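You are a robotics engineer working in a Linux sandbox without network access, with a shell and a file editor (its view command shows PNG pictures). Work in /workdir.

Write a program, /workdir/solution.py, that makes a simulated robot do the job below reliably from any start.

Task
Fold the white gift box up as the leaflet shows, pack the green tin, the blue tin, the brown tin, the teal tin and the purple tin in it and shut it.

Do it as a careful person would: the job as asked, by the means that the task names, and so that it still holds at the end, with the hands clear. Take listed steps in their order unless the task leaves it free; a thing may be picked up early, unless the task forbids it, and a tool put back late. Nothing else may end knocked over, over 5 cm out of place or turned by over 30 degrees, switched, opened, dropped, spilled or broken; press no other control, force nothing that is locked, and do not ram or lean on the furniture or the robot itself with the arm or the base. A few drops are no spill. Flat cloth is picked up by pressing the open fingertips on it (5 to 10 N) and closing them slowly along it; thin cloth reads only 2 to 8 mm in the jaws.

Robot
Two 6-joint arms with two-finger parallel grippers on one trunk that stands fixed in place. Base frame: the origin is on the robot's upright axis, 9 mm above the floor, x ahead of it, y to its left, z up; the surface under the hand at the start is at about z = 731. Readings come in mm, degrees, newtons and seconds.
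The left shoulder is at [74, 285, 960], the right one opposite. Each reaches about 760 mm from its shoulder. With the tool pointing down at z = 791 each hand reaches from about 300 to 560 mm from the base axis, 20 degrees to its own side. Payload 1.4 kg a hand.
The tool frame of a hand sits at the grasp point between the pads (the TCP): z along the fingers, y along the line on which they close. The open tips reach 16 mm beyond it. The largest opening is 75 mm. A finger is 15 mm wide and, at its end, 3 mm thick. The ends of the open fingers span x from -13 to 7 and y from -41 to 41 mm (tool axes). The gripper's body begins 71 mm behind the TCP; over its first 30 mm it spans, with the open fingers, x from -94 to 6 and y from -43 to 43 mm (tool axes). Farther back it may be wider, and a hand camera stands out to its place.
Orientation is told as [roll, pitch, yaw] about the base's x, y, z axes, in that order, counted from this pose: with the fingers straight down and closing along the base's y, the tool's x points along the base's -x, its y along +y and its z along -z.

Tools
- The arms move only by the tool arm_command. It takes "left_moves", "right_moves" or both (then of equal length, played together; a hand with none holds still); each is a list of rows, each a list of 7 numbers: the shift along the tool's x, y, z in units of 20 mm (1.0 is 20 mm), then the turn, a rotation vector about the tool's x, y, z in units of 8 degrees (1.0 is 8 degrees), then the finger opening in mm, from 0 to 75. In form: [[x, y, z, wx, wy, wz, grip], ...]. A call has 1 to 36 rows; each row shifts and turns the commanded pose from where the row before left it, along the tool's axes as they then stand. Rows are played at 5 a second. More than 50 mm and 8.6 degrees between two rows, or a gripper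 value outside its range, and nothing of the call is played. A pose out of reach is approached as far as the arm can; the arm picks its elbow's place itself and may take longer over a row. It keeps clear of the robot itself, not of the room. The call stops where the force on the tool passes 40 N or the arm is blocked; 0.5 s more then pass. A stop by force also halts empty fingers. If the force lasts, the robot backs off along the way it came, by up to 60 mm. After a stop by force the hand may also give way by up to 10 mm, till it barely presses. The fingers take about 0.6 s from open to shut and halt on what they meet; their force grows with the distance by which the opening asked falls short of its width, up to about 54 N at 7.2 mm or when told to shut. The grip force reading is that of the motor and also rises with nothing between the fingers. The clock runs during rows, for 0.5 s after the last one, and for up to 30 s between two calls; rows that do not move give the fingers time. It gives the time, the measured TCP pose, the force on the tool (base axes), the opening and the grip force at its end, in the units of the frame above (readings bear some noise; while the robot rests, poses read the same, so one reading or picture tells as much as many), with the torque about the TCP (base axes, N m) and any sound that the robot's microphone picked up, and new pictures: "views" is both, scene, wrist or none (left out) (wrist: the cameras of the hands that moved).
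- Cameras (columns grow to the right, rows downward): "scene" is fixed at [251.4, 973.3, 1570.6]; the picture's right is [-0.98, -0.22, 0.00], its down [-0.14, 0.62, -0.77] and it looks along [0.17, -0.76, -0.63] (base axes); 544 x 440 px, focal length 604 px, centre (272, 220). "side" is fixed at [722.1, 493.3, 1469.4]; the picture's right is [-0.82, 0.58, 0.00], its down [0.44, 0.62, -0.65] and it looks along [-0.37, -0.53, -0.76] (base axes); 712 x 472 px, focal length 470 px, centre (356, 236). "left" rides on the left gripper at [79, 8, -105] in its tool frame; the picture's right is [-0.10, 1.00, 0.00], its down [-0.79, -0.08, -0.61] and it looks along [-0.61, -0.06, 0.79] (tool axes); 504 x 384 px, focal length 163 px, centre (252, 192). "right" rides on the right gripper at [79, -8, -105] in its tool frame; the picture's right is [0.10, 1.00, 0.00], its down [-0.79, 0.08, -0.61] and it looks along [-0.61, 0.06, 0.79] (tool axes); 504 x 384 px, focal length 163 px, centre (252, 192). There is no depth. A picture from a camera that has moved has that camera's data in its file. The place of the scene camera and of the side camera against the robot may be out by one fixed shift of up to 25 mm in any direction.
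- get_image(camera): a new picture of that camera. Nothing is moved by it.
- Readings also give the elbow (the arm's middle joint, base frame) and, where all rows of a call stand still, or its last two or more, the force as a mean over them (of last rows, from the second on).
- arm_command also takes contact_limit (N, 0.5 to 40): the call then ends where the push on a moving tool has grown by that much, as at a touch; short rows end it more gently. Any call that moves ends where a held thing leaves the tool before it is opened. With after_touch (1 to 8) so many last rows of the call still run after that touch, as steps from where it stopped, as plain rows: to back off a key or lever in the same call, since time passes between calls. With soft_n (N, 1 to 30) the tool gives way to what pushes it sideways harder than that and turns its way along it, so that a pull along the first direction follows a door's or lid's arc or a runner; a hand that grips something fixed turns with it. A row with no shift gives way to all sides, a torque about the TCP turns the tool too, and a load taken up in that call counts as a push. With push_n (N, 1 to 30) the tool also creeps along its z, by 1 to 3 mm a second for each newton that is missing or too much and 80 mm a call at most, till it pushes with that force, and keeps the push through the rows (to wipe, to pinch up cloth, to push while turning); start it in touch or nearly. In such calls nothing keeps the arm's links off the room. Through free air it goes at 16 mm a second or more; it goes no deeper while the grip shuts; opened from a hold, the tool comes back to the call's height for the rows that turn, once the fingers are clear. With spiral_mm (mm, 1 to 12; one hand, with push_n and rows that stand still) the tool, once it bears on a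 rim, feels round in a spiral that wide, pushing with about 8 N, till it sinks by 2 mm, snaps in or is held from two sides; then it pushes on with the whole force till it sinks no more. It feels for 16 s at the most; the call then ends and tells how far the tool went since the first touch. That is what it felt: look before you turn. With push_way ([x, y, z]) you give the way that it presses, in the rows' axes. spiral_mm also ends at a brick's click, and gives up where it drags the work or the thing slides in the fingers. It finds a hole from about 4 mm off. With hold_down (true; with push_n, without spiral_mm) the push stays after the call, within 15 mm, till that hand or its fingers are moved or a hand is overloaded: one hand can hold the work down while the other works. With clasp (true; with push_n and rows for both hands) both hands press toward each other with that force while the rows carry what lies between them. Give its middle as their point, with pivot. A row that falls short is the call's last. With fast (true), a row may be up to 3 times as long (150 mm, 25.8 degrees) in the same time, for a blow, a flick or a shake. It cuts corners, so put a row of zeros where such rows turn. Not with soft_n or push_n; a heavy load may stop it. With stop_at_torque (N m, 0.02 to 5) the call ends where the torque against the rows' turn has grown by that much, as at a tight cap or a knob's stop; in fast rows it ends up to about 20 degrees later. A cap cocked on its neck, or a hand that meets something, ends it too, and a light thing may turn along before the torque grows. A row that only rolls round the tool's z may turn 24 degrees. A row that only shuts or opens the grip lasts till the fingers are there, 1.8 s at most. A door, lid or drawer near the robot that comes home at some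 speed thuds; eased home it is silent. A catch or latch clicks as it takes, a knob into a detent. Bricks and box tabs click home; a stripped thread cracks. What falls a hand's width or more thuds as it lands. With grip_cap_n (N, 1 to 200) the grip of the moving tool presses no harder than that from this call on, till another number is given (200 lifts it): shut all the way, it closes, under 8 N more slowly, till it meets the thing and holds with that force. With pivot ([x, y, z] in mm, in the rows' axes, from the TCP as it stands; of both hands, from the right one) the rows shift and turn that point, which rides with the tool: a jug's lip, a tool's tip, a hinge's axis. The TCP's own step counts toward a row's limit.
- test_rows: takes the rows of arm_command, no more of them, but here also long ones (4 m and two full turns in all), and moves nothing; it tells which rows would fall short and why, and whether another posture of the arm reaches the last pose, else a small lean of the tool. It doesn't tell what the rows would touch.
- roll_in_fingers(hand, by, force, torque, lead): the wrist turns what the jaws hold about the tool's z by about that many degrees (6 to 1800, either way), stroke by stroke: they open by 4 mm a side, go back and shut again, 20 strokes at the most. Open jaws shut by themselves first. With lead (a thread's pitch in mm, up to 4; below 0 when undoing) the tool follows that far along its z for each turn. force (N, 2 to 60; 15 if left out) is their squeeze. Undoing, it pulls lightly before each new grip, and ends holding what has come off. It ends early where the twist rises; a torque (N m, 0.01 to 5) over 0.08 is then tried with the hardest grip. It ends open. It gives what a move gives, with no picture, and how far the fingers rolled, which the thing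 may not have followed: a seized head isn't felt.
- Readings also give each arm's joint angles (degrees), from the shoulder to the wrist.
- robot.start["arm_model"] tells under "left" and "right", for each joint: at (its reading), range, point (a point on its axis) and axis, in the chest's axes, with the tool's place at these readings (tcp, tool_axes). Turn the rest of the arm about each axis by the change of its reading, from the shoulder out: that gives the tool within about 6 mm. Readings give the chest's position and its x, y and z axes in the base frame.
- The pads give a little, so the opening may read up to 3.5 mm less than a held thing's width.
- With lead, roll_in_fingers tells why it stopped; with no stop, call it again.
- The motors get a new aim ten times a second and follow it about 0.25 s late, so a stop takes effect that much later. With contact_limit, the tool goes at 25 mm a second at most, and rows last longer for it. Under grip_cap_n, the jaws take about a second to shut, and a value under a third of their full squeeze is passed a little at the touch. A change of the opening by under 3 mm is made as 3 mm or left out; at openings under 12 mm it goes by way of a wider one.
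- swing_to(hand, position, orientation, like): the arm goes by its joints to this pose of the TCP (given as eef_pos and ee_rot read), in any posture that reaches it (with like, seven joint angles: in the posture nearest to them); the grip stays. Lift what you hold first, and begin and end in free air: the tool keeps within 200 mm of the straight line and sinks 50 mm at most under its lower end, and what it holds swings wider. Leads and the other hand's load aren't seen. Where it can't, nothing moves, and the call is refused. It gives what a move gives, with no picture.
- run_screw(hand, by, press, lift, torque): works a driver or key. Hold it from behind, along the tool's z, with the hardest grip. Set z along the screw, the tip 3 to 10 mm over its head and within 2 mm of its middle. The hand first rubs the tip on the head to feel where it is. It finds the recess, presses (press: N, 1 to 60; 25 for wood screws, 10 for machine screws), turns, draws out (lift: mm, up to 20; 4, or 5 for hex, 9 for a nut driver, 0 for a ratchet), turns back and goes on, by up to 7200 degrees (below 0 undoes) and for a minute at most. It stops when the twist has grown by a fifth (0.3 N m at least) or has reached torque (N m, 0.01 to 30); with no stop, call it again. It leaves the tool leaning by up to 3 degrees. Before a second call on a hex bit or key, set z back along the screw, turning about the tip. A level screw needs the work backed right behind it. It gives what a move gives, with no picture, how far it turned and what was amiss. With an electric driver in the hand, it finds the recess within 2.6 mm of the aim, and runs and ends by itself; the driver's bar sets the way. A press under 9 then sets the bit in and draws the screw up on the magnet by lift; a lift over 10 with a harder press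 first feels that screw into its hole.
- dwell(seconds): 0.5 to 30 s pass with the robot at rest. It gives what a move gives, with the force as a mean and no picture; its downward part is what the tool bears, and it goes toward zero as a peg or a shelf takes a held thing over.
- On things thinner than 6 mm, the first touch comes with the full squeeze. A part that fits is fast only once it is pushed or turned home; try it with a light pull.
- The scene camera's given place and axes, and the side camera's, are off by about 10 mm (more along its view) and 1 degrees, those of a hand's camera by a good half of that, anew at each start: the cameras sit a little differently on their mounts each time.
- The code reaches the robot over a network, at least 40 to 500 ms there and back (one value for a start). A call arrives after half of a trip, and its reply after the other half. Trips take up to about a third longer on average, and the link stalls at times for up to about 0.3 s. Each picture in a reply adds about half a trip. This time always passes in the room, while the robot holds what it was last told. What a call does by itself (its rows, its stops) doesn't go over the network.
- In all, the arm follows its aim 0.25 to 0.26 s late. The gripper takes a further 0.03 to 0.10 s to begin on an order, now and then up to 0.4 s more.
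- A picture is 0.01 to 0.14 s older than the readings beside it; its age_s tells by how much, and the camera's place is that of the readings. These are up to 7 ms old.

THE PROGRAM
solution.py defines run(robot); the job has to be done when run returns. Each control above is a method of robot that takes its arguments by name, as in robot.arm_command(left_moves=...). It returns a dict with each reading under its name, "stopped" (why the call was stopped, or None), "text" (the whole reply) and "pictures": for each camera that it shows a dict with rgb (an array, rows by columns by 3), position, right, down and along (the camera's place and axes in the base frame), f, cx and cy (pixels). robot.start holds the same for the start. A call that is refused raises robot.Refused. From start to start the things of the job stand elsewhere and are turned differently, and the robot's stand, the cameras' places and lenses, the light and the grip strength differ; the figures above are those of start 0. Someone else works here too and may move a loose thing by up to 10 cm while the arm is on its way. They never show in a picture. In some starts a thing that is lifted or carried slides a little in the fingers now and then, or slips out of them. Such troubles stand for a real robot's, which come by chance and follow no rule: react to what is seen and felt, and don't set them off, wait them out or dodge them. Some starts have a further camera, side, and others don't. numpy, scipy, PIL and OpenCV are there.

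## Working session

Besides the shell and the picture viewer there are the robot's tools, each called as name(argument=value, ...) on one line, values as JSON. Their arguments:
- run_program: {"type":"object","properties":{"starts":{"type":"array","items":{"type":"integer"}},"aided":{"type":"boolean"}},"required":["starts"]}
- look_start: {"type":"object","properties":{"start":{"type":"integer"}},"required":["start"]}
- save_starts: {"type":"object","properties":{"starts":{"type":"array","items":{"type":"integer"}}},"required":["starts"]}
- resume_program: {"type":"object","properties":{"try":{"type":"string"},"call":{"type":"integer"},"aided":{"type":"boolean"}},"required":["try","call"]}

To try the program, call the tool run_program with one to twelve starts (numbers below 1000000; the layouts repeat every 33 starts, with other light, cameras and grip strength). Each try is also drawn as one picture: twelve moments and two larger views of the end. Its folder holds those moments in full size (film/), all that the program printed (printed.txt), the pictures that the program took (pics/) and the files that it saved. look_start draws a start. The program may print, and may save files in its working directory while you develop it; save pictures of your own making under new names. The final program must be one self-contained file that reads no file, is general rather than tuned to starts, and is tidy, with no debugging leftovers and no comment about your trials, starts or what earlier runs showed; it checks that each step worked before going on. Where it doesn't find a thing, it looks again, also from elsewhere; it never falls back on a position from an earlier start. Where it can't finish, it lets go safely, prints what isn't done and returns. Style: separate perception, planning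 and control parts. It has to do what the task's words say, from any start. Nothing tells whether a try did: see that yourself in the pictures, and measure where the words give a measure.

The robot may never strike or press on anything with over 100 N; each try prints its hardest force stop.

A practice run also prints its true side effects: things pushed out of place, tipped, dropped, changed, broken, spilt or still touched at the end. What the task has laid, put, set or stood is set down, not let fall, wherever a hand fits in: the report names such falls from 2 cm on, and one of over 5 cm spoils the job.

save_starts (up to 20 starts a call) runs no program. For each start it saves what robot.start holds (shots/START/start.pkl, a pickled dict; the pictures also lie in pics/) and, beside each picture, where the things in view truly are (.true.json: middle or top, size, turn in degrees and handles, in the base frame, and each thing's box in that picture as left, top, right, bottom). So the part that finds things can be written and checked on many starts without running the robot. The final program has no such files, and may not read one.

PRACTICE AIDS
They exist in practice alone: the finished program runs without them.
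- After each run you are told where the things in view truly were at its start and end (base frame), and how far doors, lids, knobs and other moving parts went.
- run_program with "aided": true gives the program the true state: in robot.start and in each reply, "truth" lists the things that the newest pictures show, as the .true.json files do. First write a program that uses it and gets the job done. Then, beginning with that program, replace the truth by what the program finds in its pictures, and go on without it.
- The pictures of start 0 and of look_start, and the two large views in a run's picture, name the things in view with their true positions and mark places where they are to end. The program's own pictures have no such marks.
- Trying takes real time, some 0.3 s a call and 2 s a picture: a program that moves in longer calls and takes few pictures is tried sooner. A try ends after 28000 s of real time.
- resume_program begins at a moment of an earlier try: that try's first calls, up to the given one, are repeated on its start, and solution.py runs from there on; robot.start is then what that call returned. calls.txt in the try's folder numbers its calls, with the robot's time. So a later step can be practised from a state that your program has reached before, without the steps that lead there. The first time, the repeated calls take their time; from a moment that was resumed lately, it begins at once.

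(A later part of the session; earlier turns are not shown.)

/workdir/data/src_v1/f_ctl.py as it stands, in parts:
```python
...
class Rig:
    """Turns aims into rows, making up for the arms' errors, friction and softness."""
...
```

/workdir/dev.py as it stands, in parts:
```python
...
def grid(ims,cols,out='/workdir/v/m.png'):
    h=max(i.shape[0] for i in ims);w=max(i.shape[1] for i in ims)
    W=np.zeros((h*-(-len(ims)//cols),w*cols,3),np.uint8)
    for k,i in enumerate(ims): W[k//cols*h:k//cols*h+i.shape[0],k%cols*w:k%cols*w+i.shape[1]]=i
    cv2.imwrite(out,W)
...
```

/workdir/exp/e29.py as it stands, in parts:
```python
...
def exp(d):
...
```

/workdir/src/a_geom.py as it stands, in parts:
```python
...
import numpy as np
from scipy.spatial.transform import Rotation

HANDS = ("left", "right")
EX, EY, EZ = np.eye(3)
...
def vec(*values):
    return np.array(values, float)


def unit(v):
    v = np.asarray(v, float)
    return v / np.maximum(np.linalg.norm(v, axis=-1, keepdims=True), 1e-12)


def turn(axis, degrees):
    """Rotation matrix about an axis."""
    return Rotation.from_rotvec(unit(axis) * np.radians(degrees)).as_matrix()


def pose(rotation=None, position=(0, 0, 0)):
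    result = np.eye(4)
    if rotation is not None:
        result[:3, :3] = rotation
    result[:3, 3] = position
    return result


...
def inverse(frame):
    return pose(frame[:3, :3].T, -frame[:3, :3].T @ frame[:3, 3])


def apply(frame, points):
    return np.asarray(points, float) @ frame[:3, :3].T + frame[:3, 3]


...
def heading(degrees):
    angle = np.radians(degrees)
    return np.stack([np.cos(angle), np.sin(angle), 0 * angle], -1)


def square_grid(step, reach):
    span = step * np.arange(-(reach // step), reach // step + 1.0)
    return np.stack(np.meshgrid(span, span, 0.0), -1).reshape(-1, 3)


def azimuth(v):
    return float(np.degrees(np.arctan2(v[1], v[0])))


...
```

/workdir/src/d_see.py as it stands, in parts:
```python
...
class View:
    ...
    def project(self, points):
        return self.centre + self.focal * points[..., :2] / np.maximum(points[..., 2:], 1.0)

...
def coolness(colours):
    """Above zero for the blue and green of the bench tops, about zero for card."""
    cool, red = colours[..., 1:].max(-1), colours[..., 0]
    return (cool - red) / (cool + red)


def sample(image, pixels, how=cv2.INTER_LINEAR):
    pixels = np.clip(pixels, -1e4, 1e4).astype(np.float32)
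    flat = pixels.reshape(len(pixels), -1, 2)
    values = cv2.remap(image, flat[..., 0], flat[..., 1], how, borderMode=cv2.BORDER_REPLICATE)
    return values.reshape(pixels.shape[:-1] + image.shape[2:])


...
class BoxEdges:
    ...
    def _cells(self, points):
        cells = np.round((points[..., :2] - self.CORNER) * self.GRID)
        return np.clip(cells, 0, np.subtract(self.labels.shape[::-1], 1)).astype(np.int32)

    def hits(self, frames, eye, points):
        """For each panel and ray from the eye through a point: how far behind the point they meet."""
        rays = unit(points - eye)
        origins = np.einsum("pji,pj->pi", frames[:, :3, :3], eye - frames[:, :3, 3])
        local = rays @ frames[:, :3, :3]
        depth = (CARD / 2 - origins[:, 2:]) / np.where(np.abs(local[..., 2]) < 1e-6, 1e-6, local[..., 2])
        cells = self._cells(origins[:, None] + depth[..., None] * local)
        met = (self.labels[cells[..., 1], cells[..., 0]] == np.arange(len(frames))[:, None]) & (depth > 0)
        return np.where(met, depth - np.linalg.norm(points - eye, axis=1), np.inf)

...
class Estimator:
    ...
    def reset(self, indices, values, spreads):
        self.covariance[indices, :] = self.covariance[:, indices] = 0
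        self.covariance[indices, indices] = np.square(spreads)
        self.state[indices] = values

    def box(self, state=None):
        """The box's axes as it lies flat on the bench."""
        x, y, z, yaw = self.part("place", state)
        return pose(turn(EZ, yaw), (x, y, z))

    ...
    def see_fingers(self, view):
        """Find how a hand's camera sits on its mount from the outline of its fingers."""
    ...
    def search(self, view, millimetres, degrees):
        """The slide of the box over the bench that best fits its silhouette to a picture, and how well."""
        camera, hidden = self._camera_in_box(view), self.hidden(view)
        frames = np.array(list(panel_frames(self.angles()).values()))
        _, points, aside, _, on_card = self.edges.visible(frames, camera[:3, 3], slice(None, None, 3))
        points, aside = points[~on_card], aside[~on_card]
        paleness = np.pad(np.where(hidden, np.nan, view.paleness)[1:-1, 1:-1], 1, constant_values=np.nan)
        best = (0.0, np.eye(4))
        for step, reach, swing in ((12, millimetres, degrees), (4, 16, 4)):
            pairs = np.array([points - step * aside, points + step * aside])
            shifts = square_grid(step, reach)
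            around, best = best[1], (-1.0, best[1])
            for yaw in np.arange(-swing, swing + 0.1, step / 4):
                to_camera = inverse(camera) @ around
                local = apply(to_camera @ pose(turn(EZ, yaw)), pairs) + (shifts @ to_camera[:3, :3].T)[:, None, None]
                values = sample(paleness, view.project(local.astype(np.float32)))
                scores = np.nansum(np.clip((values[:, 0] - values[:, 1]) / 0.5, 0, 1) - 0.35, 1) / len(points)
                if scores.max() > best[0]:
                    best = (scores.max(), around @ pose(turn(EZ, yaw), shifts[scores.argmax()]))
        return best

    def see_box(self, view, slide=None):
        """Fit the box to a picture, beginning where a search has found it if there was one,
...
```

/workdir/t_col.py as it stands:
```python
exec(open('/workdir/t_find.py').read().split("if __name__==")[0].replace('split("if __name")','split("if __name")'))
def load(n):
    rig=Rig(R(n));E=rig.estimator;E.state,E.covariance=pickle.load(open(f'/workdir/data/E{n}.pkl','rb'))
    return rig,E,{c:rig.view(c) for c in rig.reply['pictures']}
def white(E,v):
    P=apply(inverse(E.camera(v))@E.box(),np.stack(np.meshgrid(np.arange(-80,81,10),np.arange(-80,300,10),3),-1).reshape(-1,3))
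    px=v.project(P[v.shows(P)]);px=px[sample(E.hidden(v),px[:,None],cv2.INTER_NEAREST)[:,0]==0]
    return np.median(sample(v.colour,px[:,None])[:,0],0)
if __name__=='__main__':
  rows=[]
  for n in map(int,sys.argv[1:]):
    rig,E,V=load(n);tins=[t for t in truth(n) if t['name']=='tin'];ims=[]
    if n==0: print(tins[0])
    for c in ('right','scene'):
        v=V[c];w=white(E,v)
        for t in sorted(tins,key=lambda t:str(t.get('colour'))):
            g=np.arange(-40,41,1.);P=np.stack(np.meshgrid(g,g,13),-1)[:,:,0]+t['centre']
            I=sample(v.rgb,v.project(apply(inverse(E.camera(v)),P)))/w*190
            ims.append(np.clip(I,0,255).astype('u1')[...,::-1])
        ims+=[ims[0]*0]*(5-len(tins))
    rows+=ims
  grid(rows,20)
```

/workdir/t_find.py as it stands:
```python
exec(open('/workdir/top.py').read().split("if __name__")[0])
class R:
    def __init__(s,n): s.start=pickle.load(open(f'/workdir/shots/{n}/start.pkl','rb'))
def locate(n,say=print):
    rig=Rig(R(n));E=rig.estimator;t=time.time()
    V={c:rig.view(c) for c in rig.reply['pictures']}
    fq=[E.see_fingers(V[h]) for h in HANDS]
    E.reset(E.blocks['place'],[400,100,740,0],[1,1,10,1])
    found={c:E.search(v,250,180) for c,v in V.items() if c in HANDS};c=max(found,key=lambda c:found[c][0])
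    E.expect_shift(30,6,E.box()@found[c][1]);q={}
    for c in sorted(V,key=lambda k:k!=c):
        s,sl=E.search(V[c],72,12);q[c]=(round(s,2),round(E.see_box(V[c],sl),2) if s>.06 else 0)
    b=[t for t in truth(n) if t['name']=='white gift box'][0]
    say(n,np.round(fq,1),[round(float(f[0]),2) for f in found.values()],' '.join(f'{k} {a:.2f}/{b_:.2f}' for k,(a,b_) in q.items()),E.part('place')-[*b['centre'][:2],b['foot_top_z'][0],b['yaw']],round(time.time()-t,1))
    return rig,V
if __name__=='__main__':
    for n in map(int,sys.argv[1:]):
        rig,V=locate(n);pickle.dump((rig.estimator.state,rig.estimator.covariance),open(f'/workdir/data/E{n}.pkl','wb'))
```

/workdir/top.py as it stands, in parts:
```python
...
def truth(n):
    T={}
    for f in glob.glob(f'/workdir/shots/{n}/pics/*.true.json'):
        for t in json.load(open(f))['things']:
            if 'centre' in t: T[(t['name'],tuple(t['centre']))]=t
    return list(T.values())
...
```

```bash
cd /workdir && cat > src/d_seeb.py <<'EOF'


TIN_RADIUS, TIN_HEIGHT = 25.0, 26.0
TIN_HUES = {"green": 125, "blue": 225, "brown": 22, "teal": 180, "purple": 272}


def tin_scores(view, camera, hidden, feet, colour):
    """Up to 1: how much of the outline of a tin of that colour a picture shows at each place."""
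    around = heading(np.arange(0, 360, 15))
    rim = feet[:, None] + TIN_RADIUS * around
    rim[..., 2] += TIN_HEIGHT * (((camera[:3, 3] - rim) * around).sum(-1) < 0)
    on, beyond = view.project(apply(inverse(camera), [rim, rim + 3 * around]).astype(np.float32))
    step = beyond - on + 1.2 * unit(beyond - on)
    toward, off = np.moveaxis(view.colour @ heading(vec(0, 120, 240) - TIN_HUES[colour])[:, :2], -1, 0)
    likeness = masked(np.maximum(toward - 0.9 * np.abs(off), 0), hidden)
    inside, outside = sample(likeness, on - step), sample(likeness, on + step)
    return np.nansum(np.tanh(3 * np.maximum(0, inside - outside) / (inside + 20)), 1) / len(around)


def find_tin(estimator, view, colour, around, reach):
    """The likeliest place of a tin's foot within `reach` of a point, and its score."""
    camera, hidden = estimator.camera(view), estimator.hidden(view)
    for step, extent in ((4, reach), (1, 7)):
        feet = around + square_grid(step, extent)
        scores = tin_scores(view, camera, hidden, feet, colour)
        around = feet[scores.argmax()]
    return np.average(feet, 0, np.exp((scores - scores.max()) / 0.02)), scores.max()


def find_tins(estimator, views, colours, around, reach):
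    """Where the tins of these colours stand, by the pictures together; those not seen are left out."""
    feet = around + square_grid(5, reach)
    size = round(np.sqrt(len(feet)))
    sights = [(view, estimator.camera(view), estimator.hidden(view)) for view in views]
    scores = {colour: np.array([cv2.dilate(tin_scores(*sight, feet, colour).reshape(size, size), np.ones((5, 5))).ravel()
                                for sight in sights]) for colour in colours}
    found, vacant = {}, np.ones(len(feet))
    while scores:
        votes = {colour: (each ** 4).sum(0) * vacant for colour, each in scores.items()}
        colour = max(votes, key=lambda name: votes[name].max())
        spot = votes[colour].argmax()
        seen = [(*find_tin(estimator, view, colour, feet[spot], 16), view.name in HANDS)
                for view, score in zip(views, scores.pop(colour)[:, spot]) if score > 0.55]
        if seen:
            found[colour] = np.average([place for place, _, _ in seen], 0,
                                       [score ** 8 * (1 + 3 * close) for _, score, close in seen])
            vacant *= np.linalg.norm(feet - found[colour], axis=1) > 1.7 * TIN_RADIUS
    return found


class Bench:
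    """A plan of the bench top: where it is bare, and how much room the things on it leave."""

    CELL, CORNER, SHAPE, LEVELS = 5.0, vec(-100, -800), (220, 340), 76
    STEEPNESS, WIDE, TALL = 2.0, 42, 280

    def __init__(self, estimator, views, tins):
        self.level = estimator.box()[2, 3]
        cells = np.moveaxis(np.indices(self.SHAPE), 0, -1)
        points = np.dstack([self.CORNER + self.CELL * cells, np.full(self.SHAPE, self.level)])
        bare = np.any([self._seen_bare(estimator, view, points) for view in views], 0)
        covered = estimator.edges.covers(apply(inverse(estimator.box()), points))
        for tin in tins:
            covered |= np.linalg.norm(points - tin, axis=-1) < TIN_RADIUS
        covered = self._distance_to(covered) < 24
        patches = ndimage.label(ndimage.binary_closing(bare | covered, iterations=4))[0]
        top = np.isin(patches, patches[covered]) & (patches > 0)
        bare = top & ~ndimage.binary_opening(~(bare | covered), iterations=2)
        outline = cv2.convexHull(cells[top][:, ::-1].astype(np.int32))[:, 0]
        robot = -self.CORNER[::-1] / self.CELL
        beyond = cv2.convexHull(np.vstack([outline, robot + 2000 * unit(outline - robot)]).astype(np.int32))
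        taken = (cv2.fillConvexPoly(np.zeros(self.SHAPE, np.uint8), beyond, 1) > 0) & ~bare
        self.to_things = self._distance_to(taken) - self._distance_to(~taken)
        self.to_edge = self._distance_to(~bare & ~taken) - self._distance_to(bare | taken)
        self.bare, self.taken = bare, taken  # DEV

    def _distance_to(self, mask):
        return self.CELL * ndimage.distance_transform_edt(~mask)

    @staticmethod
    def _seen_bare(estimator, view, points):
        local = apply(inverse(estimator.camera(view)), points)
        tint = sample(masked(coolness(view.colour), estimator.hidden(view)), view.project(local))
        card = estimator.edges.covers(apply(inverse(estimator.box()), points))
        border = ndimage.binary_dilation(card, iterations=6) & ~card & np.isfinite(tint)
        card &= np.isfinite(tint)
        if min(card.sum(), border.sum()) < 50:
            return np.zeros(tint.shape, bool)
        return ndimage.binary_erosion(tint > (np.median(tint[card]) + np.median(tint[border])) / 2)
EOF
python3 - <<'EOF'
p='/workdir/src/a_geom.py';s=open(p).read()
s=s.replace('from scipy.spatial','from scipy import ndimage\nfrom scipy.spatial')
open(p,'w').write(s)
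p='/workdir/src/d_see.py';s=open(p).read()
s=s.replace('''np.pad(np.where(hidden, np.nan, view.paleness)[1:-1, 1:-1], 1, constant_values=np.nan)''','masked(view.paleness, hidden)')
s=s.replace('''def sample(image, pixels''','''def masked(image, hidden):
    """The image with no value where it is hidden, nor from its border on."""
    return np.pad(np.where(hidden, np.nan, image)[1:-1, 1:-1], 1, constant_values=np.nan).astype(np.float32)


def sample(image, pixels''')
s=s.replace('''    def hits(self''','''    def covers(self, points):
        """Whether points (box axes) lie under the flat blank."""
        cells = self._cells(points)
        return self.labels[cells[..., 1], cells[..., 0]] < 255

    def hits(self''')
open(p,'w').write(s)
EOF
cat > t_tin.py <<'EOF'
exec(open('/workdir/t_col.py').read().split("if __name__=='__main__'")[0])
ims=[]
for n in map(int,sys.argv[2:]):
    rig,E,V=load(n);V.pop('side')
    tins=np.array([t['centre'][:2] for t in truth(n) if t['name']=='tin']);o=f'{n:2}';t=time.time()
    F=find_tins(E,list(V.values()),TIN_HUES,apply(E.box(),(60,-160,0)),400)
    print(n,' '.join(f'{c[:2]}{np.linalg.norm(tins-p[:2],axis=1).min():.0f}' for c,p in F.items()),end=' | ')
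    B=Bench(E,V.values(),F.values())
    pts=np.dstack([B.CORNER+B.CELL*np.moveaxis(np.indices(B.SHAPE),0,-1),np.full(B.SHAPE,B.level)]);v=V['left']
    I=sample(v.rgb,v.project(apply(inverse(E.camera(v)),pts)))[...,::-1]*.5;I[B.taken]+=(0,0,110);I[B.bare]+=(0,90,0)
    I=I.astype('u1').copy()
    for p in F.values(): cv2.circle(I,tuple(((p[:2]-B.CORNER)/5).astype(int)[::-1].tolist()),5,(255,255,255),1)
    I=I[::-1,::-1].copy();cv2.putText(I,str(n),(3,15),0,.6,(0,255,255),2);ims.append(I)
grid(ims,4,sys.argv[1])
EOF
export OMP_NUM_THREADS=1 OPENBLAS_NUM_THREADS=1; (python3 t_tin.py v/m1.png $(seq 0 15) > /tmp/a.txt 2>&1 & python3 t_tin.py v/m2.png $(seq 16 31) > /tmp/b.txt 2>&1; wait); cat /tmp/a.txt /tmp/b.txt
```

```text
0 br11 gr9 bl12 te15 pu10 | 1 gr2 br3 te3 pu3 bl7 | 2 br5 gr8 bl5 pu5 | 3 gr1 te7 br20 bl22 pu20 | 4 bl12 br11 gr11 pu14 | 5 pu13 gr12 br13 bl15 te16 | 6 br15 gr15 pu16 te16 bl17 | 7 gr5 br4 te9 pu11 bl5 | 8 bl4 gr9 br3 te70 pu92 | 9 gr2 br2 te3 bl3 | 10 br9 gr5 bl7 te11 pu14 | 11 gr6 bl5 te6 br5 pu5 | 12 gr11 br8 pu6 te4 bl12 | 13 gr4 bl3 te6 br2 pu3 | 14 pu4 gr3 br4 te3 bl3 | 15 gr7 br5 bl7 pu3 te5 | 16 br12 gr9 bl9 te16 pu12 | 17 br14 te13 gr14 pu16 bl13 | 18 bl8 gr6 te7 br3 pu3 | 19 bl1 br3 gr2 te3 pu5 | 20 br7 gr9 bl9 pu11 te9 | 21 gr15 br16 bl30 te21 pu46 | 22 gr5 bl5 te9 pu1 br3 | 23 br7 te10 bl7 pu4 gr8 | 24 br9 gr11 te11 pu9 bl14 | 25 bl17 br16 gr16 pu13 te17 | 26 gr10 br11 bl9 pu13 te13 | 27 br5 gr6 bl7 pu6 te8 | 28 br8 gr8 bl13 pu10 te13 | 29 gr3 br5 te9 pu8 bl4 | 30 gr3 bl6 pu2 br2 te2 | 31 gr17 te15 pu18 bl15 br18 | 
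```

View /workdir/v/m1.png

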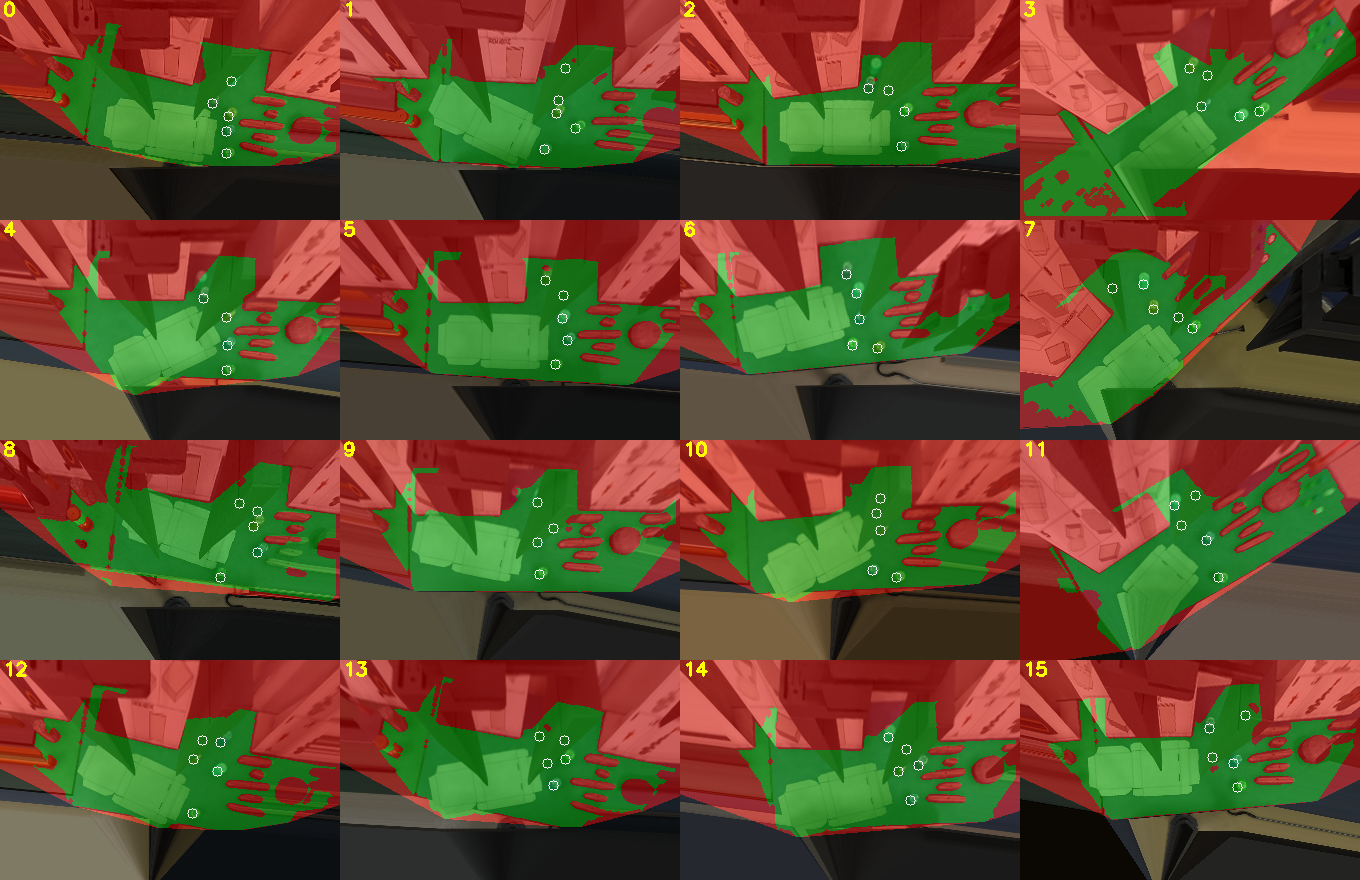

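```bash
cd /workdir && grep -l "'sides'\|'ears'\|'front'\|'back')\|'wings'" exp/e*.py; for f in $(grep -l "save('sides\|save('ears\|save('front\|save('back\|save('wings\|save('flap" exp/e*.py); do echo "# $f"; cat $f; done; grep -v '^ *\.\?$' runs/037*/printed.txt | cut -c1-170 | head -70
```

```text
exp/e12.py
exp/e17.py
exp/e19.py
exp/e20.py
exp/e21.py
exp/e22.py
exp/e23.py
exp/e25.py
exp/e27.py
# exp/e17.py
def exp(d):
    d.park()
    tilt(d,'side+');tilt(d,'side-');d.save('tilted')
    for n in ('side+','side-'):
        if d.spy.ang.get(n,15)>8: sweep(d,n,143)
    d.save('sides')
# exp/e19.py
RESUME=('035_start5','sides')
def exp(d):
    sweep(d,'side+',140,more=[(140,[]),(140,[]),(140,[30]),(140,[30]),(140,[30]*4)])
    sweep(d,'side-',140,more=[(158,[]),(175,[]),(180,[])])
    d.save('sides')
# exp/e20.py
RESUME=('035_start5','sides')
def exp(d):
    sweep(d,'side+',155);sweep(d,'side-',155);d.save('sides')
    ears(d,['front ear+','front ear-']);ears(d,['back ear+','back ear-']);d.save('ears')
    c,hc=front(d);d.park(c.hand);unhold(d,hc);d.park(hc.hand);d.save('front')
# exp/e21.py
RESUME=('044_start5','ears')
def exp(d):
    c,hc=front(d);hem(d,hc,c.hand);d.park(hc.hand);d.park(c.hand);d.save('front')
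# exp/e22.py
RESUME=('045_start5','front')
def exp(d):
    back(d);d.save('back')
# exp/e23.py
RESUME=('045_start5','front')
def exp(d):
    back(d)
    move_tray(d,340,20,-90);d.lidm(HANDS,43,20);d.save('turned')
    for n,g in (('wing+',125),('wing-',125)): twist_panel(d,n,g);d.E.expect_angle(n,74,2)
    d.save('wings')
    pack(d,sorted(d.spy.tins)[:4]);d.see('end','left');d.save('packed')
# exp/e25.py
RESUME=('048_start5','back')
def exp(d):
    d.E.expect_angle('back',43,1);d.E.expect_angle('lid',20,1)
    move_tray(d,410,0,-15)
    twist_panel(d,'flap',105);d.E.expect_angle('flap',60,2);d.save('flap')
    move_tray(d,340,20,-90);d.lidm(HANDS,43,20);d.save('turned')
    for n,g in (('wing+',125),('wing-',125)): twist_panel(d,n,g);d.E.expect_angle(n,74,2)
    d.save('wings')
    pack(d,sorted(d.spy.tins)[:4]);d.see('end','left');d.save('packed')
# exp/e27.py
RESUME=('048_start5','back')
def exp(d):
    d.E.expect_angle('back',43,1);d.E.expect_angle('lid',20,1);d.cams=('left',)
    move_tray(d,380,-20,35)
    for n in ('wing+','wing-'): twist_wing(d,n)
    d.save('wings')
    move_tray(d,410,0,-22)
    twist_panel(d,'flap',112);d.E.expect_angle('flap',66,2);d.save('flap')
    pack(d,sorted(d.spy.tins)[:4]);d.see('end','left');d.save('packed')
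   plan left fpr [90 -0 6] at [64 60 16] cost 0.29 reach=7 other arm=15
   plan right fpr [60 35 0] at [-62 30 3] cost 0.55 box=6 trunk=18
55 hold | r aim[-60 34 6] at[-63 33 6] F[-1 -2 23] g20.5/0 [380 47 739 -2 0] 
59 sweep | l aim[64 64 16] at[74 66 23] F[3 2 9] g25.4/1 [380 47 739 -2 0] side+=136
63 back | l aim[106 64 76] at[103 66 73] F[0 -1 -4] g36.6/0 [380 47 739 -2 0] side+=81
   plan right fpr [90 40 -6] at [-64 0 16] cost 0.30 box=21 other arm=7
   plan left fpr [-60 -0 0] at [62 60 3] cost 0.16 box=7
70 hold | l aim[64 56 3] at[64 54 5] F[-0 -0 21] g20.1/0 [380 47 739 -2 0] side+=72
74 sweep | r aim[-64 3 19] at[-61 7 30] F[-5 -7 13] g25.7/1 [380 47 739 -2 0] side-=141 front ear-=-11 back ear-=-11
78 back | r aim[-107 2 79] at[-105 2 80] F[-0 -1 1] g36.6/0 [380 47 739 -2 0] side-=86
CKPT sides 81
   plan right fpr [80 20 0] at [-67 -65 22] cost 0.13 box=17
   plan left fpr [20 -0 0] at [0 115 3] cost 0.20 box=21
85 hold | l aim[5 117 3] at[4 118 4] F[0 0 22] g59.4/0 [380 48 739 -2 0] 
89 ear | r aim[69 -70 23] at[74 -68 25] F[0 -1 0] g0.0/43 [380 48 739 -2 0] side+=80 front ear+=153
93 back | r aim[72 -124 75] at[72 -123 76] F[-0 -0 -0] g0.0/43 [380 48 739 -2 0] front ear+=91
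97 ear | r aim[-61 -72 22] at[-92 -101 16] F[-2 -4 4] g0.0/43 [380 48 739 -2 0] side-=109 front ear-=2
101 back | r aim[-68 -121 76] at[-72 -118 77] F[-0 1 -1] g0.0/43 [383 47 739 -1 0] side-=86
   plan left fpr [-80 -0 0] at [-67 65 22] cost 0.03 box=20
   plan right fpr [-20 -0 0] at [0 -160 3] cost 0.27 
108 hold | r aim[5 -162 3] at[5 -160 4] F[0 -0 22] g60.4/0 [383 47 739 -1 0] 
112 ear | l aim[59 76 24] at[65 78 28] F[0 1 0] g0.0/44 [383 47 739 -1 0] side+=88 back ear+=147
116 back | l aim[69 127 76] at[70 130 77] F[-0 0 -1] g0.0/43 [383 47 739 -1 0] side+=81 back ear+=86
120 ear | l aim[-59 74 23] at[-88 100 25] F[-2 3 -1] g0.0/43 [383 47 739 -1 0] side-=115 front ear-=1 back ear-=2
124 back | l aim[-78 125 76] at[-77 126 77] F[-0 -0 -2] g0.0/43 [389 48 739 -3 0] side-=86
CKPT ears 127
   plan right fpr [-0 -0 6] at [0 -98 36] cost 0.39 box=4
   plan left fpr [40 -0 0] at [0 160 3] cost 0.16 
131 hold | l aim[4 163 3] at[3 164 5] F[0 0 27] g59.7/0 [389 48 739 -3 0] 
135 up | r aim[4 -160 64] at[6 -111 58] F[-0 -0 -3] g69.6/0 [389 48 739 -3 0] rim=5
139 down | r aim[4 -201 18] at[5 -198 18] F[-0 0 0] g69.6/0 [389 48 739 -3 0] 
c,hc=front(d);d.park(c.hand);unhold(d,hc);d.park(hc.hand);d.save('front') File "solution.py", line 1213, in front th0=d.spy.ang['front'];assert th0>6 AssertionError 
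```

```bash
cd /workdir && for r in 042 043 044 045 048; do for d in runs/${r}_*; do echo "== $d"; grep -v '^ *\.\?$' $d/printed.txt | grep -v ' hold ' | cut -c1-150 | head -32; done; done
```

```text
== runs/042_start5
   plan right fpr [-0 15 6] at [0 -98 36] cost 0.40 box=4 other arm=16
   plan left fpr [40 -0 0] at [0 60 3] cost 0.03 box=14
135 up | r aim[4 -161 65] at[1 -163 63] F[0 -6 0] g70.0/2 [380 48 739 -2 0] front=32 inner=11 rim=13
136 held | r aim[4 -161 65] at[1 -163 63] F[0 -6 0] g70.0/2 [380 48 739 -2 0] 
139 down | r aim[3 -202 77] at[4 -199 77] F[0 0 -1] g69.6/0 [380 48 739 -2 0] front=11 inner=-1 rim=-1
   plan right fpr [-0 15 0] at [0 -88 10] cost 0.28 box=14 things=15
143 wall | r aim[-1 -100 74] at[-2 -95 75] F[0 -1 -1] g0.0/42 [380 48 739 -2 0] front ear-=90 front=90 inner=5 rim=6 front ear+=90
146 over | r aim[-1 -67 46] at[-1 -57 67] F[-2 -4 14] g33.3/0 [380 48 739 -2 0] front ear-=117 front=94 rim=56 front ear+=114
149 down | r aim[-1 -67 10] at[-1 -52 54] F[-5 -4 24] g33.3/0 [380 48 739 -2 0] front ear-=121 inner=33 rim=48 front ear+=123
152 shut | r aim[-1 -92 10] at[3 -69 52] F[-4 -3 20] g0.0/38 [380 49 739 -2 0] inner=26 rim=57 side+=81
156 off | r aim[-1 -79 75] at[-6 -78 73] F[-0 -0 -1] g29.4/0 [380 49 739 -2 0] front ear-=84 front=62 inner=15 rim=35 front ear+=84
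CKPT front 160
== runs/043_start5
   plan right fpr [-0 15 6] at [0 -98 36] cost 0.40 box=4 other arm=16
   plan left fpr [40 -0 0] at [0 60 3] cost 0.03 box=14
135 up | r aim[4 -161 65] at[0 -164 62] F[0 -6 1] g70.0/3 [380 48 739 -2 0] front=31 inner=11 rim=13
136 held | r aim[4 -161 65] at[0 -163 63] F[0 -6 1] g70.0/2 [380 48 739 -2 0] 
139 down | r aim[3 -202 76] at[4 -197 78] F[0 0 -1] g69.6/0 [380 48 739 -2 0] front=11 inner=-1 rim=-1
   plan right fpr [-0 15 0] at [0 -88 10] cost 0.32 box=14 things=15 other arm=24
143 wall | r aim[-1 -100 74] at[-1 -94 75] F[0 -1 -1] g0.0/42 [380 48 739 -2 0] front ear-=90 front=90 inner=6 rim=7 front ear+=90
144 30 | r aim[-1 -83 75] at[-1 -77 78] F[0 -3 2] g35.3/0 [380 48 739 -2 0] front ear-=109 front=93 inner=13 rim=19 front ear+=108
145 60 | r aim[-1 -69 63] at[-1 -62 66] F[-0 -1 4] g49.2/1 [380 48 739 -2 0] rim=46
   quality right 0.75
148 90 | r aim[-1 -62 46] at[0 -58 56] F[-1 -2 11] g56.4/0 [380 48 739 -2 0] front ear-=107 inner=29 rim=50
149 down | r aim[-1 -65 34] at[1 -62 46] F[-2 -4 14] g39.3/4 [380 48 739 -2 0] front ear-=104 inner=55 rim=43 side+=83 front ear+=105
150 down | r aim[-1 -66 22] at[0 -62 44] F[-3 -5 18] g36.0/0 [380 48 739 -2 0] front=92 inner=64 rim=39
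153 down | r aim[-1 -67 10] at[1 -62 43] F[-4 -5 21] g36.0/0 [380 48 739 -2 0] front ear-=101 inner=68 side+=84 front ear+=102
   quality right 0.74
156 shut | r aim[-3 -86 10] at[0 -85 34] F[-3 -3 15] g12.9/39 [380 48 739 -2 0] front ear-=90 inner=123 rim=50 side+=87 front ear+=90
160 off | r aim[1 -78 75] at[5 -75 74] F[0 -0 -0] g29.4/0 [380 48 739 -2 0] front ear-=84 front=52 inner=72 rim=30 side+=81 front ear+=84
CKPT front 164
== runs/044_start5
   plan left fpr [90 -0 6] at [64 60 18] cost 0.26 reach=8 other arm=8
   plan right fpr [60 20 0] at [-62 0 3] cost 0.23 box=7
89 sweep | l aim[64 64 18] at[65 59 28] F[3 3 10] g25.1/1 [380 48 739 -2 0] side+=139 back ear+=-8
90 more | l aim[65 64 18] at[64 60 26] F[5 4 12] g25.4/2 [380 48 739 -2 0] side+=142 back ear+=-17
   est 141 142.9
92 more | l aim[65 64 18] at[62 61 23] F[7 5 15] g25.7/2 [380 48 739 -2 0] side+=147 back ear+=-28
   est 150 151.9
97 back | l aim[107 63 76] at[108 65 73] F[0 -0 -1] g38.0/0 [380 48 739 -2 0] side+=95 back ear+=-41 front ear+=-73
   plan right fpr [90 30 -6] at [-64 -60 18] cost 0.17 other arm=2
   plan left fpr [-60 35 0] at [62 0 3] cost 0.23 box=14
108 sweep | r aim[-65 -57 20] at[-48 -55 17] F[-0 -1 2] g25.1/0 [380 48 739 -2 0] 
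109 more | r aim[-65 -57 20] at[-43 -57 13] F[-1 -1 2] g25.1/0 [380 48 739 -2 0] 
   est 170 85.9
111 more | r aim[-65 -57 20] at[-37 -58 11] F[-1 -1 3] g25.1/0 [380 48 739 -2 0] 
   est 174 85.9
113 more | r aim[-65 -57 20] at[-30 -60 8] F[-1 -1 3] g25.1/0 [380 48 739 -2 0] 
   est 177 85.9
115 more | r aim[-65 -57 20] at[-22 -60 7] F[-2 -1 3] g25.1/0 [380 47 739 -2 0] 
   est 178 85.9
   quality left 0.77
120 back | r aim[-107 -56 78] at[-105 -56 78] F[1 0 -1] g38.0/0 [380 47 739 -2 0] side-=70
CKPT sides 123
   plan right fpr [-60 -0 0] at [55 -75 20] cost 0.43 reach=24 box=18
   plan left fpr [40 -0 0] at [0 115 3] cost 0.19 box=24
   plan right fpr [-60 -0 0] at [55 -75 20] cost 0.44 reach=24 box=18
131 ear | r aim[50 -82 20] at[58 -81 24] F[0 -1 1] g0.0/38 [380 47 740 -2 1] side+=92 front ear+=123
135 back | r aim[58 -116 74] at[59 -117 72] F[0 0 -2] g0.0/38 [380 47 739 -2 0] front ear+=72
   plan right fpr [-60 -0 0] at [-67 -75 20] cost 1.00 reach=14 box=8 trunk=12 things=18
139 ear | r aim[-64 -80 21] at[-72 -84 20] F[-0 -2 1] g0.0/38 [380 47 739 -2 0] side-=89 front ear-=131
143 back | r aim[-71 -119 72] at[-70 -119 73] F[-0 0 -1] g0.0/38 [380 47 739 -2 0] side-=86 front ear-=78
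   plan left fpr [75 -0 0] at [60 69 20] cost 0.36 reach=23 box=16
   plan right fpr [-0 -0 0] at [0 -115 3] cost 0.21 box=15
== runs/045_start5
   plan right fpr [-0 -0 6] at [0 -98 36] cost 0.43 box=3 other arm=18
   plan left fpr [60 -0 0] at [0 60 3] cost 0.04 box=13
177 up | r aim[4 -161 64] at[3 -165 60] F[-0 -6 2] g70.6/3 [380 47 739 -2 0] front=30 inner=12 rim=13 side+=84 front ear+=75
178 held | r aim[4 -161 64] at[3 -165 61] F[-0 -6 2] g70.3/2 [380 47 739 -2 0] 
181 down | r aim[4 -201 76] at[4 -197 76] F[-0 0 -0] g70.0/0 [380 47 739 -2 0] front=10 inner=-1 rim=-2 front ear+=72
   plan right fpr [-0 20 0] at [-45 -88 10] cost 1.90 box=9 trunk=2 things=16 other arm=2
185 wall | r aim[-46 -100 74] at[-45 -97 73] F[0 -2 -1] g0.0/43 [380 48 739 -2 0] side-=81 front ear-=88 front=83 inner=6 rim=19 side+=80
186 60 | r aim[-46 -69 63] at[-46 -60 66] F[0 -0 3] g49.5/0 [380 48 739 -2 0] front ear-=100 front=92 inner=14 rim=50
187 90 | r aim[-46 -62 46] at[-44 -57 50] F[-1 -1 8] g55.8/1 [380 48 739 -2 0] inner=42
188 down | r aim[-46 -66 10] at[-45 -61 15] F[-2 -2 8] g36.6/2 [380 48 739 -2 0] side-=86 front ear-=91 front=89 inner=83 rim=57 side+=86
   !! 189 ['stopped in row 5 (right hand): the held thing left the tool; the commanded pose is now the']
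189 shut | r aim[-45 -88 12] at[-45 -88 12] F[0 0 0] g9.9/3 [380 48 739 -2 0] side-=88 inner=119 rim=59 side+=88
190 shut | r aim[-46 -88 10] at[-45 -87 12] F[-0 -1 4] g9.9/4 [380 48 739 -2 0] front ear+=90
   plan left fpr [60 -15 0] at [70 -92 46] cost 2.15 reach=15 other arm=-1
197 touch | l aim[70 -93 50] at[70 -91 49] F[0 -0 -2] g0.0/39 [380 52 739 -2 0] 
198 press | l aim[70 -93 48] at[71 -91 50] F[0 0 5] g0.0/39 [380 52 739 -2 0] 
199 press | l aim[70 -93 48] at[71 -91 50] F[0 -0 11] g0.0/39 [380 52 739 -2 0] 
200 press | l aim[70 -93 48] at[71 -91 48] F[0 -0 17] g0.0/38 [380 52 739 -2 0] front ear-=90 inner=99 rim=81
   !! 201 ['heard: click, click']
201 press | l aim[70 -93 48] at[70 -90 47] F[-0 0 24] g0.0/38 [380 52 739 -2 0] 
202 press | l aim[70 -93 48] at[68 -89 42] F[0 -1 29] g0.0/38 [380 52 739 -2 0] inner=90 rim=90
205 free | l aim[70 -91 100] at[70 -91 97] F[-0 -0 -2] g0.0/39 [380 52 739 -2 0] side-=90 inner=86 rim=94 side+=90
207 off | r aim[-47 -79 75] at[-49 -82 74] F[1 1 -4] g29.7/0 [380 52 739 -2 0] rim=92
CKPT front 209
== runs/048_start5
   plan left fpr [-0 30 20] at [0 -13 234] cost 0.20 reach=18 box=20 other arm=6
   plan right fpr [90 35 -25] at [0 -20 3] cost 0.48 box=11
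217 up | l aim[4 291 176] at[6 283 175] F[2 2 -6] g70.3/1 [380 53 739 -2 0] back=13 lid=35 flap=2
219 down | l aim[4 373 106] at[2 370 107] F[1 0 -6] g70.0/0 [380 53 739 -2 0] back=0 lid=10
   meas back=0>0.5 lid=9>9.3 sc 51 q 0.93 t 0.1
225 over | l aim[16 278 148] at[15 276 149] F[2 -0 -2] g30.4/0 [380 53 739 -2 0] back=12 lid=34
227 shut | l aim[16 277 149] at[15 275 149] F[2 -1 -3] g2.0/56 [380 53 739 -2 0] lid=35 flap=-1
229 pull | l aim[16 214 204] at[15 215 194] F[5 -3 -13] g2.0/56 [380 53 739 -2 0] back ear-=78 inner=91 rim=88 back=21 lid=46 flap=-4
231 pull | l aim[16 -6 212] at[16 0 210] F[1 4 -3] g2.0/56 [379 54 739 -1 0] back ear-=89 inner=96 rim=83 back=89 lid=33 flap=-10 back ear+=89
   meas back=30>34.2 lid=30>29.0 sc 41 q 0.42 t 1.2
237 rel | l aim[-66 328 228] at[-64 325 228] F[0 0 -1] g74.9/0 [379 54 739 -2 0] back ear-=84 back=43 lid=20 flap=-1 back ear+=84
   quality right 0.7
CKPT back 240
```

```bash
cd /workdir && python3 - <<'EOF'
p='src/d_seeb.py';s=open(p).read()
s=s[:s.index('class Bench')]+'''class Bench:
    """A plan of the bench top, made while the blank lies flat: its near edge and the things that stand on it.
    Its axes have their origin on the edge in front of the robot, x across the bench."""

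    CELL, CORNER, SHAPE = 5.0, vec(-100, -900, 0), (170, 340, 76)
    HEIGHT_BY_WIDTH = (0, 45, 55), (0, 95, 280)
    CHEST = 190

    def __init__(self, estimator, views, tins):
        self.frame = self._near_edge(estimator, views)
        cells = np.moveaxis(np.indices(self.SHAPE[:2] + (1,))[..., 0], 0, -1)
        local = self.CORNER + self.CELL * cells
        points = apply(self.frame, local)
        ours = estimator.edges.covers(apply(inverse(estimator.box()), points))
        for tin in tins:
            ours |= np.linalg.norm(points - tin, axis=-1) < TIN_RADIUS + 6
        clear = self._seen_bare(estimator, views, points) | ndimage.binary_dilation(ours, iterations=2)
        taken = ndimage.binary_opening(~clear & (local[..., 0] > 10) & (points[..., 0] > self.CHEST), np.ones((4, 6)))
        inward = ndimage.distance_transform_edt(taken, (self.CELL, 1e4))
        solid = np.interp(inward, *self.HEIGHT_BY_WIDTH)[..., None] > self.CELL * np.arange(self.SHAPE[2])
        self.distances = ndimage.distance_transform_edt(~solid, self.CELL).astype(np.float32)

    def room(self, points):
        """How far points are from the things on the bench."""
        cells = np.rint((apply(inverse(self.frame), points) - self.CORNER) / self.CELL).astype(int)
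        return self.distances[tuple(np.moveaxis(np.clip(cells, 0, np.subtract(self.SHAPE, 1)), -1, 0))]

    def inset(self, points):
        """How far points lie behind the near edge."""
        return apply(inverse(self.frame), points)[..., 0]

    def _near_edge(self, estimator, views):
        level = estimator.box()[2, 3]
        points = (square_grid(self.CELL, 500) + (400, 0, level)).reshape(201, 201, 3)
        bare = points[self._seen_bare(estimator, views, points)]
        best = (-1, None)
        for angle in np.arange(-60, 60, 0.5):
            counts = np.histogram(bare @ heading(angle), np.arange(0, 500, 2.5))[0]
            rise = np.convolve(counts, np.r_[np.ones(10), -2 * np.ones(10)], "same")[:-10]
            if rise.max() > best[0]:
                best = (rise.max(), pose(turn(EZ, angle), (2.5 * rise.argmax() - self.CELL) * heading(angle) + level * EZ))
        return best[1]

    @staticmethod
    def _seen_bare(estimator, views, points):
        card = estimator.edges.covers(apply(inverse(estimator.box()), points))
        border, bare = ndimage.binary_dilation(card, iterations=6) & ~card, np.zeros(card.shape, bool)
        for view in views:
            local = apply(inverse(estimator.camera(view)), points)
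            tint = sample(masked(coolness(view.colour), estimator.hidden(view)), view.project(local))
            tints = [tint[region & np.isfinite(tint)] for region in (card, border)]
            if min(map(len, tints)) > 50:
                bare |= ndimage.binary_erosion(tint > np.mean([np.median(values) for values in tints]))
        return bare
'''
open(p,'w').write(s)
EOF
cat > t_tin.py <<'EOF'
exec(open('/workdir/t_col.py').read().split("if __name__=='__main__'")[0])
ims=[]
for n in map(int,sys.argv[2:]):
    rig=Rig(R(n));E=rig.estimator;V={c:rig.view(c) for c in rig.reply['pictures']};b=[t for t in truth(n) if t['name']=='white gift box'][0];z=b['foot_top_z'][0]
    E.reset(E.blocks['place'],[*b['centre'][:2],z,b['yaw']],[.5,.5,.5,.2]);good=[]
    for c in ('left','right','scene','side'):
        if c in HANDS: E.see_fingers(V[c])
        s,sl=E.search(V[c],72,12)
        if s>.06 and E.see_box(V[c],sl)>.6: good.append(V[c])
    tins=[vec(*t['centre'][:2],z) for t in truth(n) if t['name']=='tin']
    t=time.time();B=Bench(E,good,tins)
    lb=inverse(B.frame)@E.box();lf=B.distances[:,:,0]==0;j=int((lb[1,3]+60+900)/5);foot=np.argmax(lf[40:,j])*5+100
    print(n,'e',round(np.linalg.norm(B.frame[:2,3])),'beta',azimuth(B.frame[:3,0]).__round__(),'box',lb[:2,3].round(),round(azimuth(lb[:3,0])),'foot',foot,len(tins),end=' | ' if n%2==0 else '\n')
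    pickle.dump(dict(frame=B.frame,distances=np.minimum(B.distances,255).astype('u1'),tins=tins,box=E.box()),open(f'data/W{n}.pkl','wb'))
    pts=apply(B.frame,B.CORNER+B.CELL*np.moveaxis(np.indices(B.SHAPE[:2]+(1,))[...,0],0,-1));v=V['left']
    I=sample(v.rgb,v.project(apply(inverse(E.camera(v)),pts)))[...,::-1]*.8;I[lf]+=(0,0,60);I[B.distances[:,:,40]==0]+=(60,0,0);I[20]=255
    I=np.clip(I,0,255).astype('u1')[::-1,::-1].copy();cv2.putText(I,str(n),(3,15),0,.6,(0,255,255),2);ims.append(I)
grid(ims,4,sys.argv[1])
EOF
export OMP_NUM_THREADS=1 OPENBLAS_NUM_THREADS=1; (python3 t_tin.py v/m1.png $(seq 0 15) > /tmp/a.txt 2>&1 & python3 t_tin.py v/m2.png $(seq 16 31) > /tmp/b.txt 2>&1; wait); cat /tmp/a.txt /tmp/b.txt; python3 -c "
import cv2,numpy as np;cv2.imwrite('v/m.png',np.vstack([cv2.imread('v/m1.png'),cv2.imread('v/m2.png')]))"
```

```text
0 e 5 beta 54 box [ 212. -259.] -62 foot 100 5 | 1 e 170 beta -2 box [184. 114.] -23 foot 415 5
2 e 165 beta 0 box [190.  36.] -1 foot 380 5 | 3 e 128 beta 35 box [145. -53.] 3 foot 400 5
4 e 202 beta -3 box [173.  21.] 28 foot 380 5 | 5 e 187 beta -4 box [187.  70.] 2 foot 380 5
6 e 262 beta 6 box [247. 201.] 10 foot 400 5 | 7 e 270 beta 42 box [135.  23.] -3 foot 390 5
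8 e 302 beta -7 box [218.  -9.] -12 foot 395 5 | 9 e 238 beta 0 box [209. 173.] -11 foot 385 5
10 e 250 beta 2 box [215. 107.] 25 foot 385 5 | 11 e 152 beta 30 box [188.  29.] 17 foot 395 5
12 e 5 beta 60 box [ 313. -233.] -84 foot 100 5 | 13 e 5 beta 60 box [ 279. -298.] -50 foot 100 5
14 e 160 beta 2 box [164.  27.] 11 foot 395 5 | 15 e 240 beta 5 box [238. 148.] -2 foot 395 5
16 e 287 beta -6 box [213.  39.] 25 foot 390 5 | 17 e 193 beta -8 box [199.  66.] 10 foot 380 5
18 e 292 beta 14 box [153. 145.] -11 foot 375 5 | 19 e 298 beta -10 box [211.  44.] 31 foot 380 5
20 e 5 beta 56 box [ 222. -291.] -39 foot 100 5 | 21 e 270 beta -12 box [210.  84.] 2 foot 365 5
22 e 182 beta 6 box [151. 107.] -5 foot 410 5 | 23 e 5 beta 60 box [ 235. -245.] -68 foot 100 5
24 e 172 beta 1 box [217. 183.] -7 foot 400 5 | 25 e 258 beta -9 box [220.  98.] 7 foot 370 5
26 e 172 beta 11 box [205. -11.] -1 foot 400 5 | 27 e 265 beta 13 box [158.  88.] -4 foot 375 5
28 e 290 beta -5 box [185. 159.] -1 foot 390 5 | 29 e 245 beta 4 box [208.  -3.] 4 foot 395 5
30 e 205 beta 14 box [159.  87.] 12 foot 385 5 | 31 e 235 beta 14 box [226. 137.] 25 foot 400 5
```

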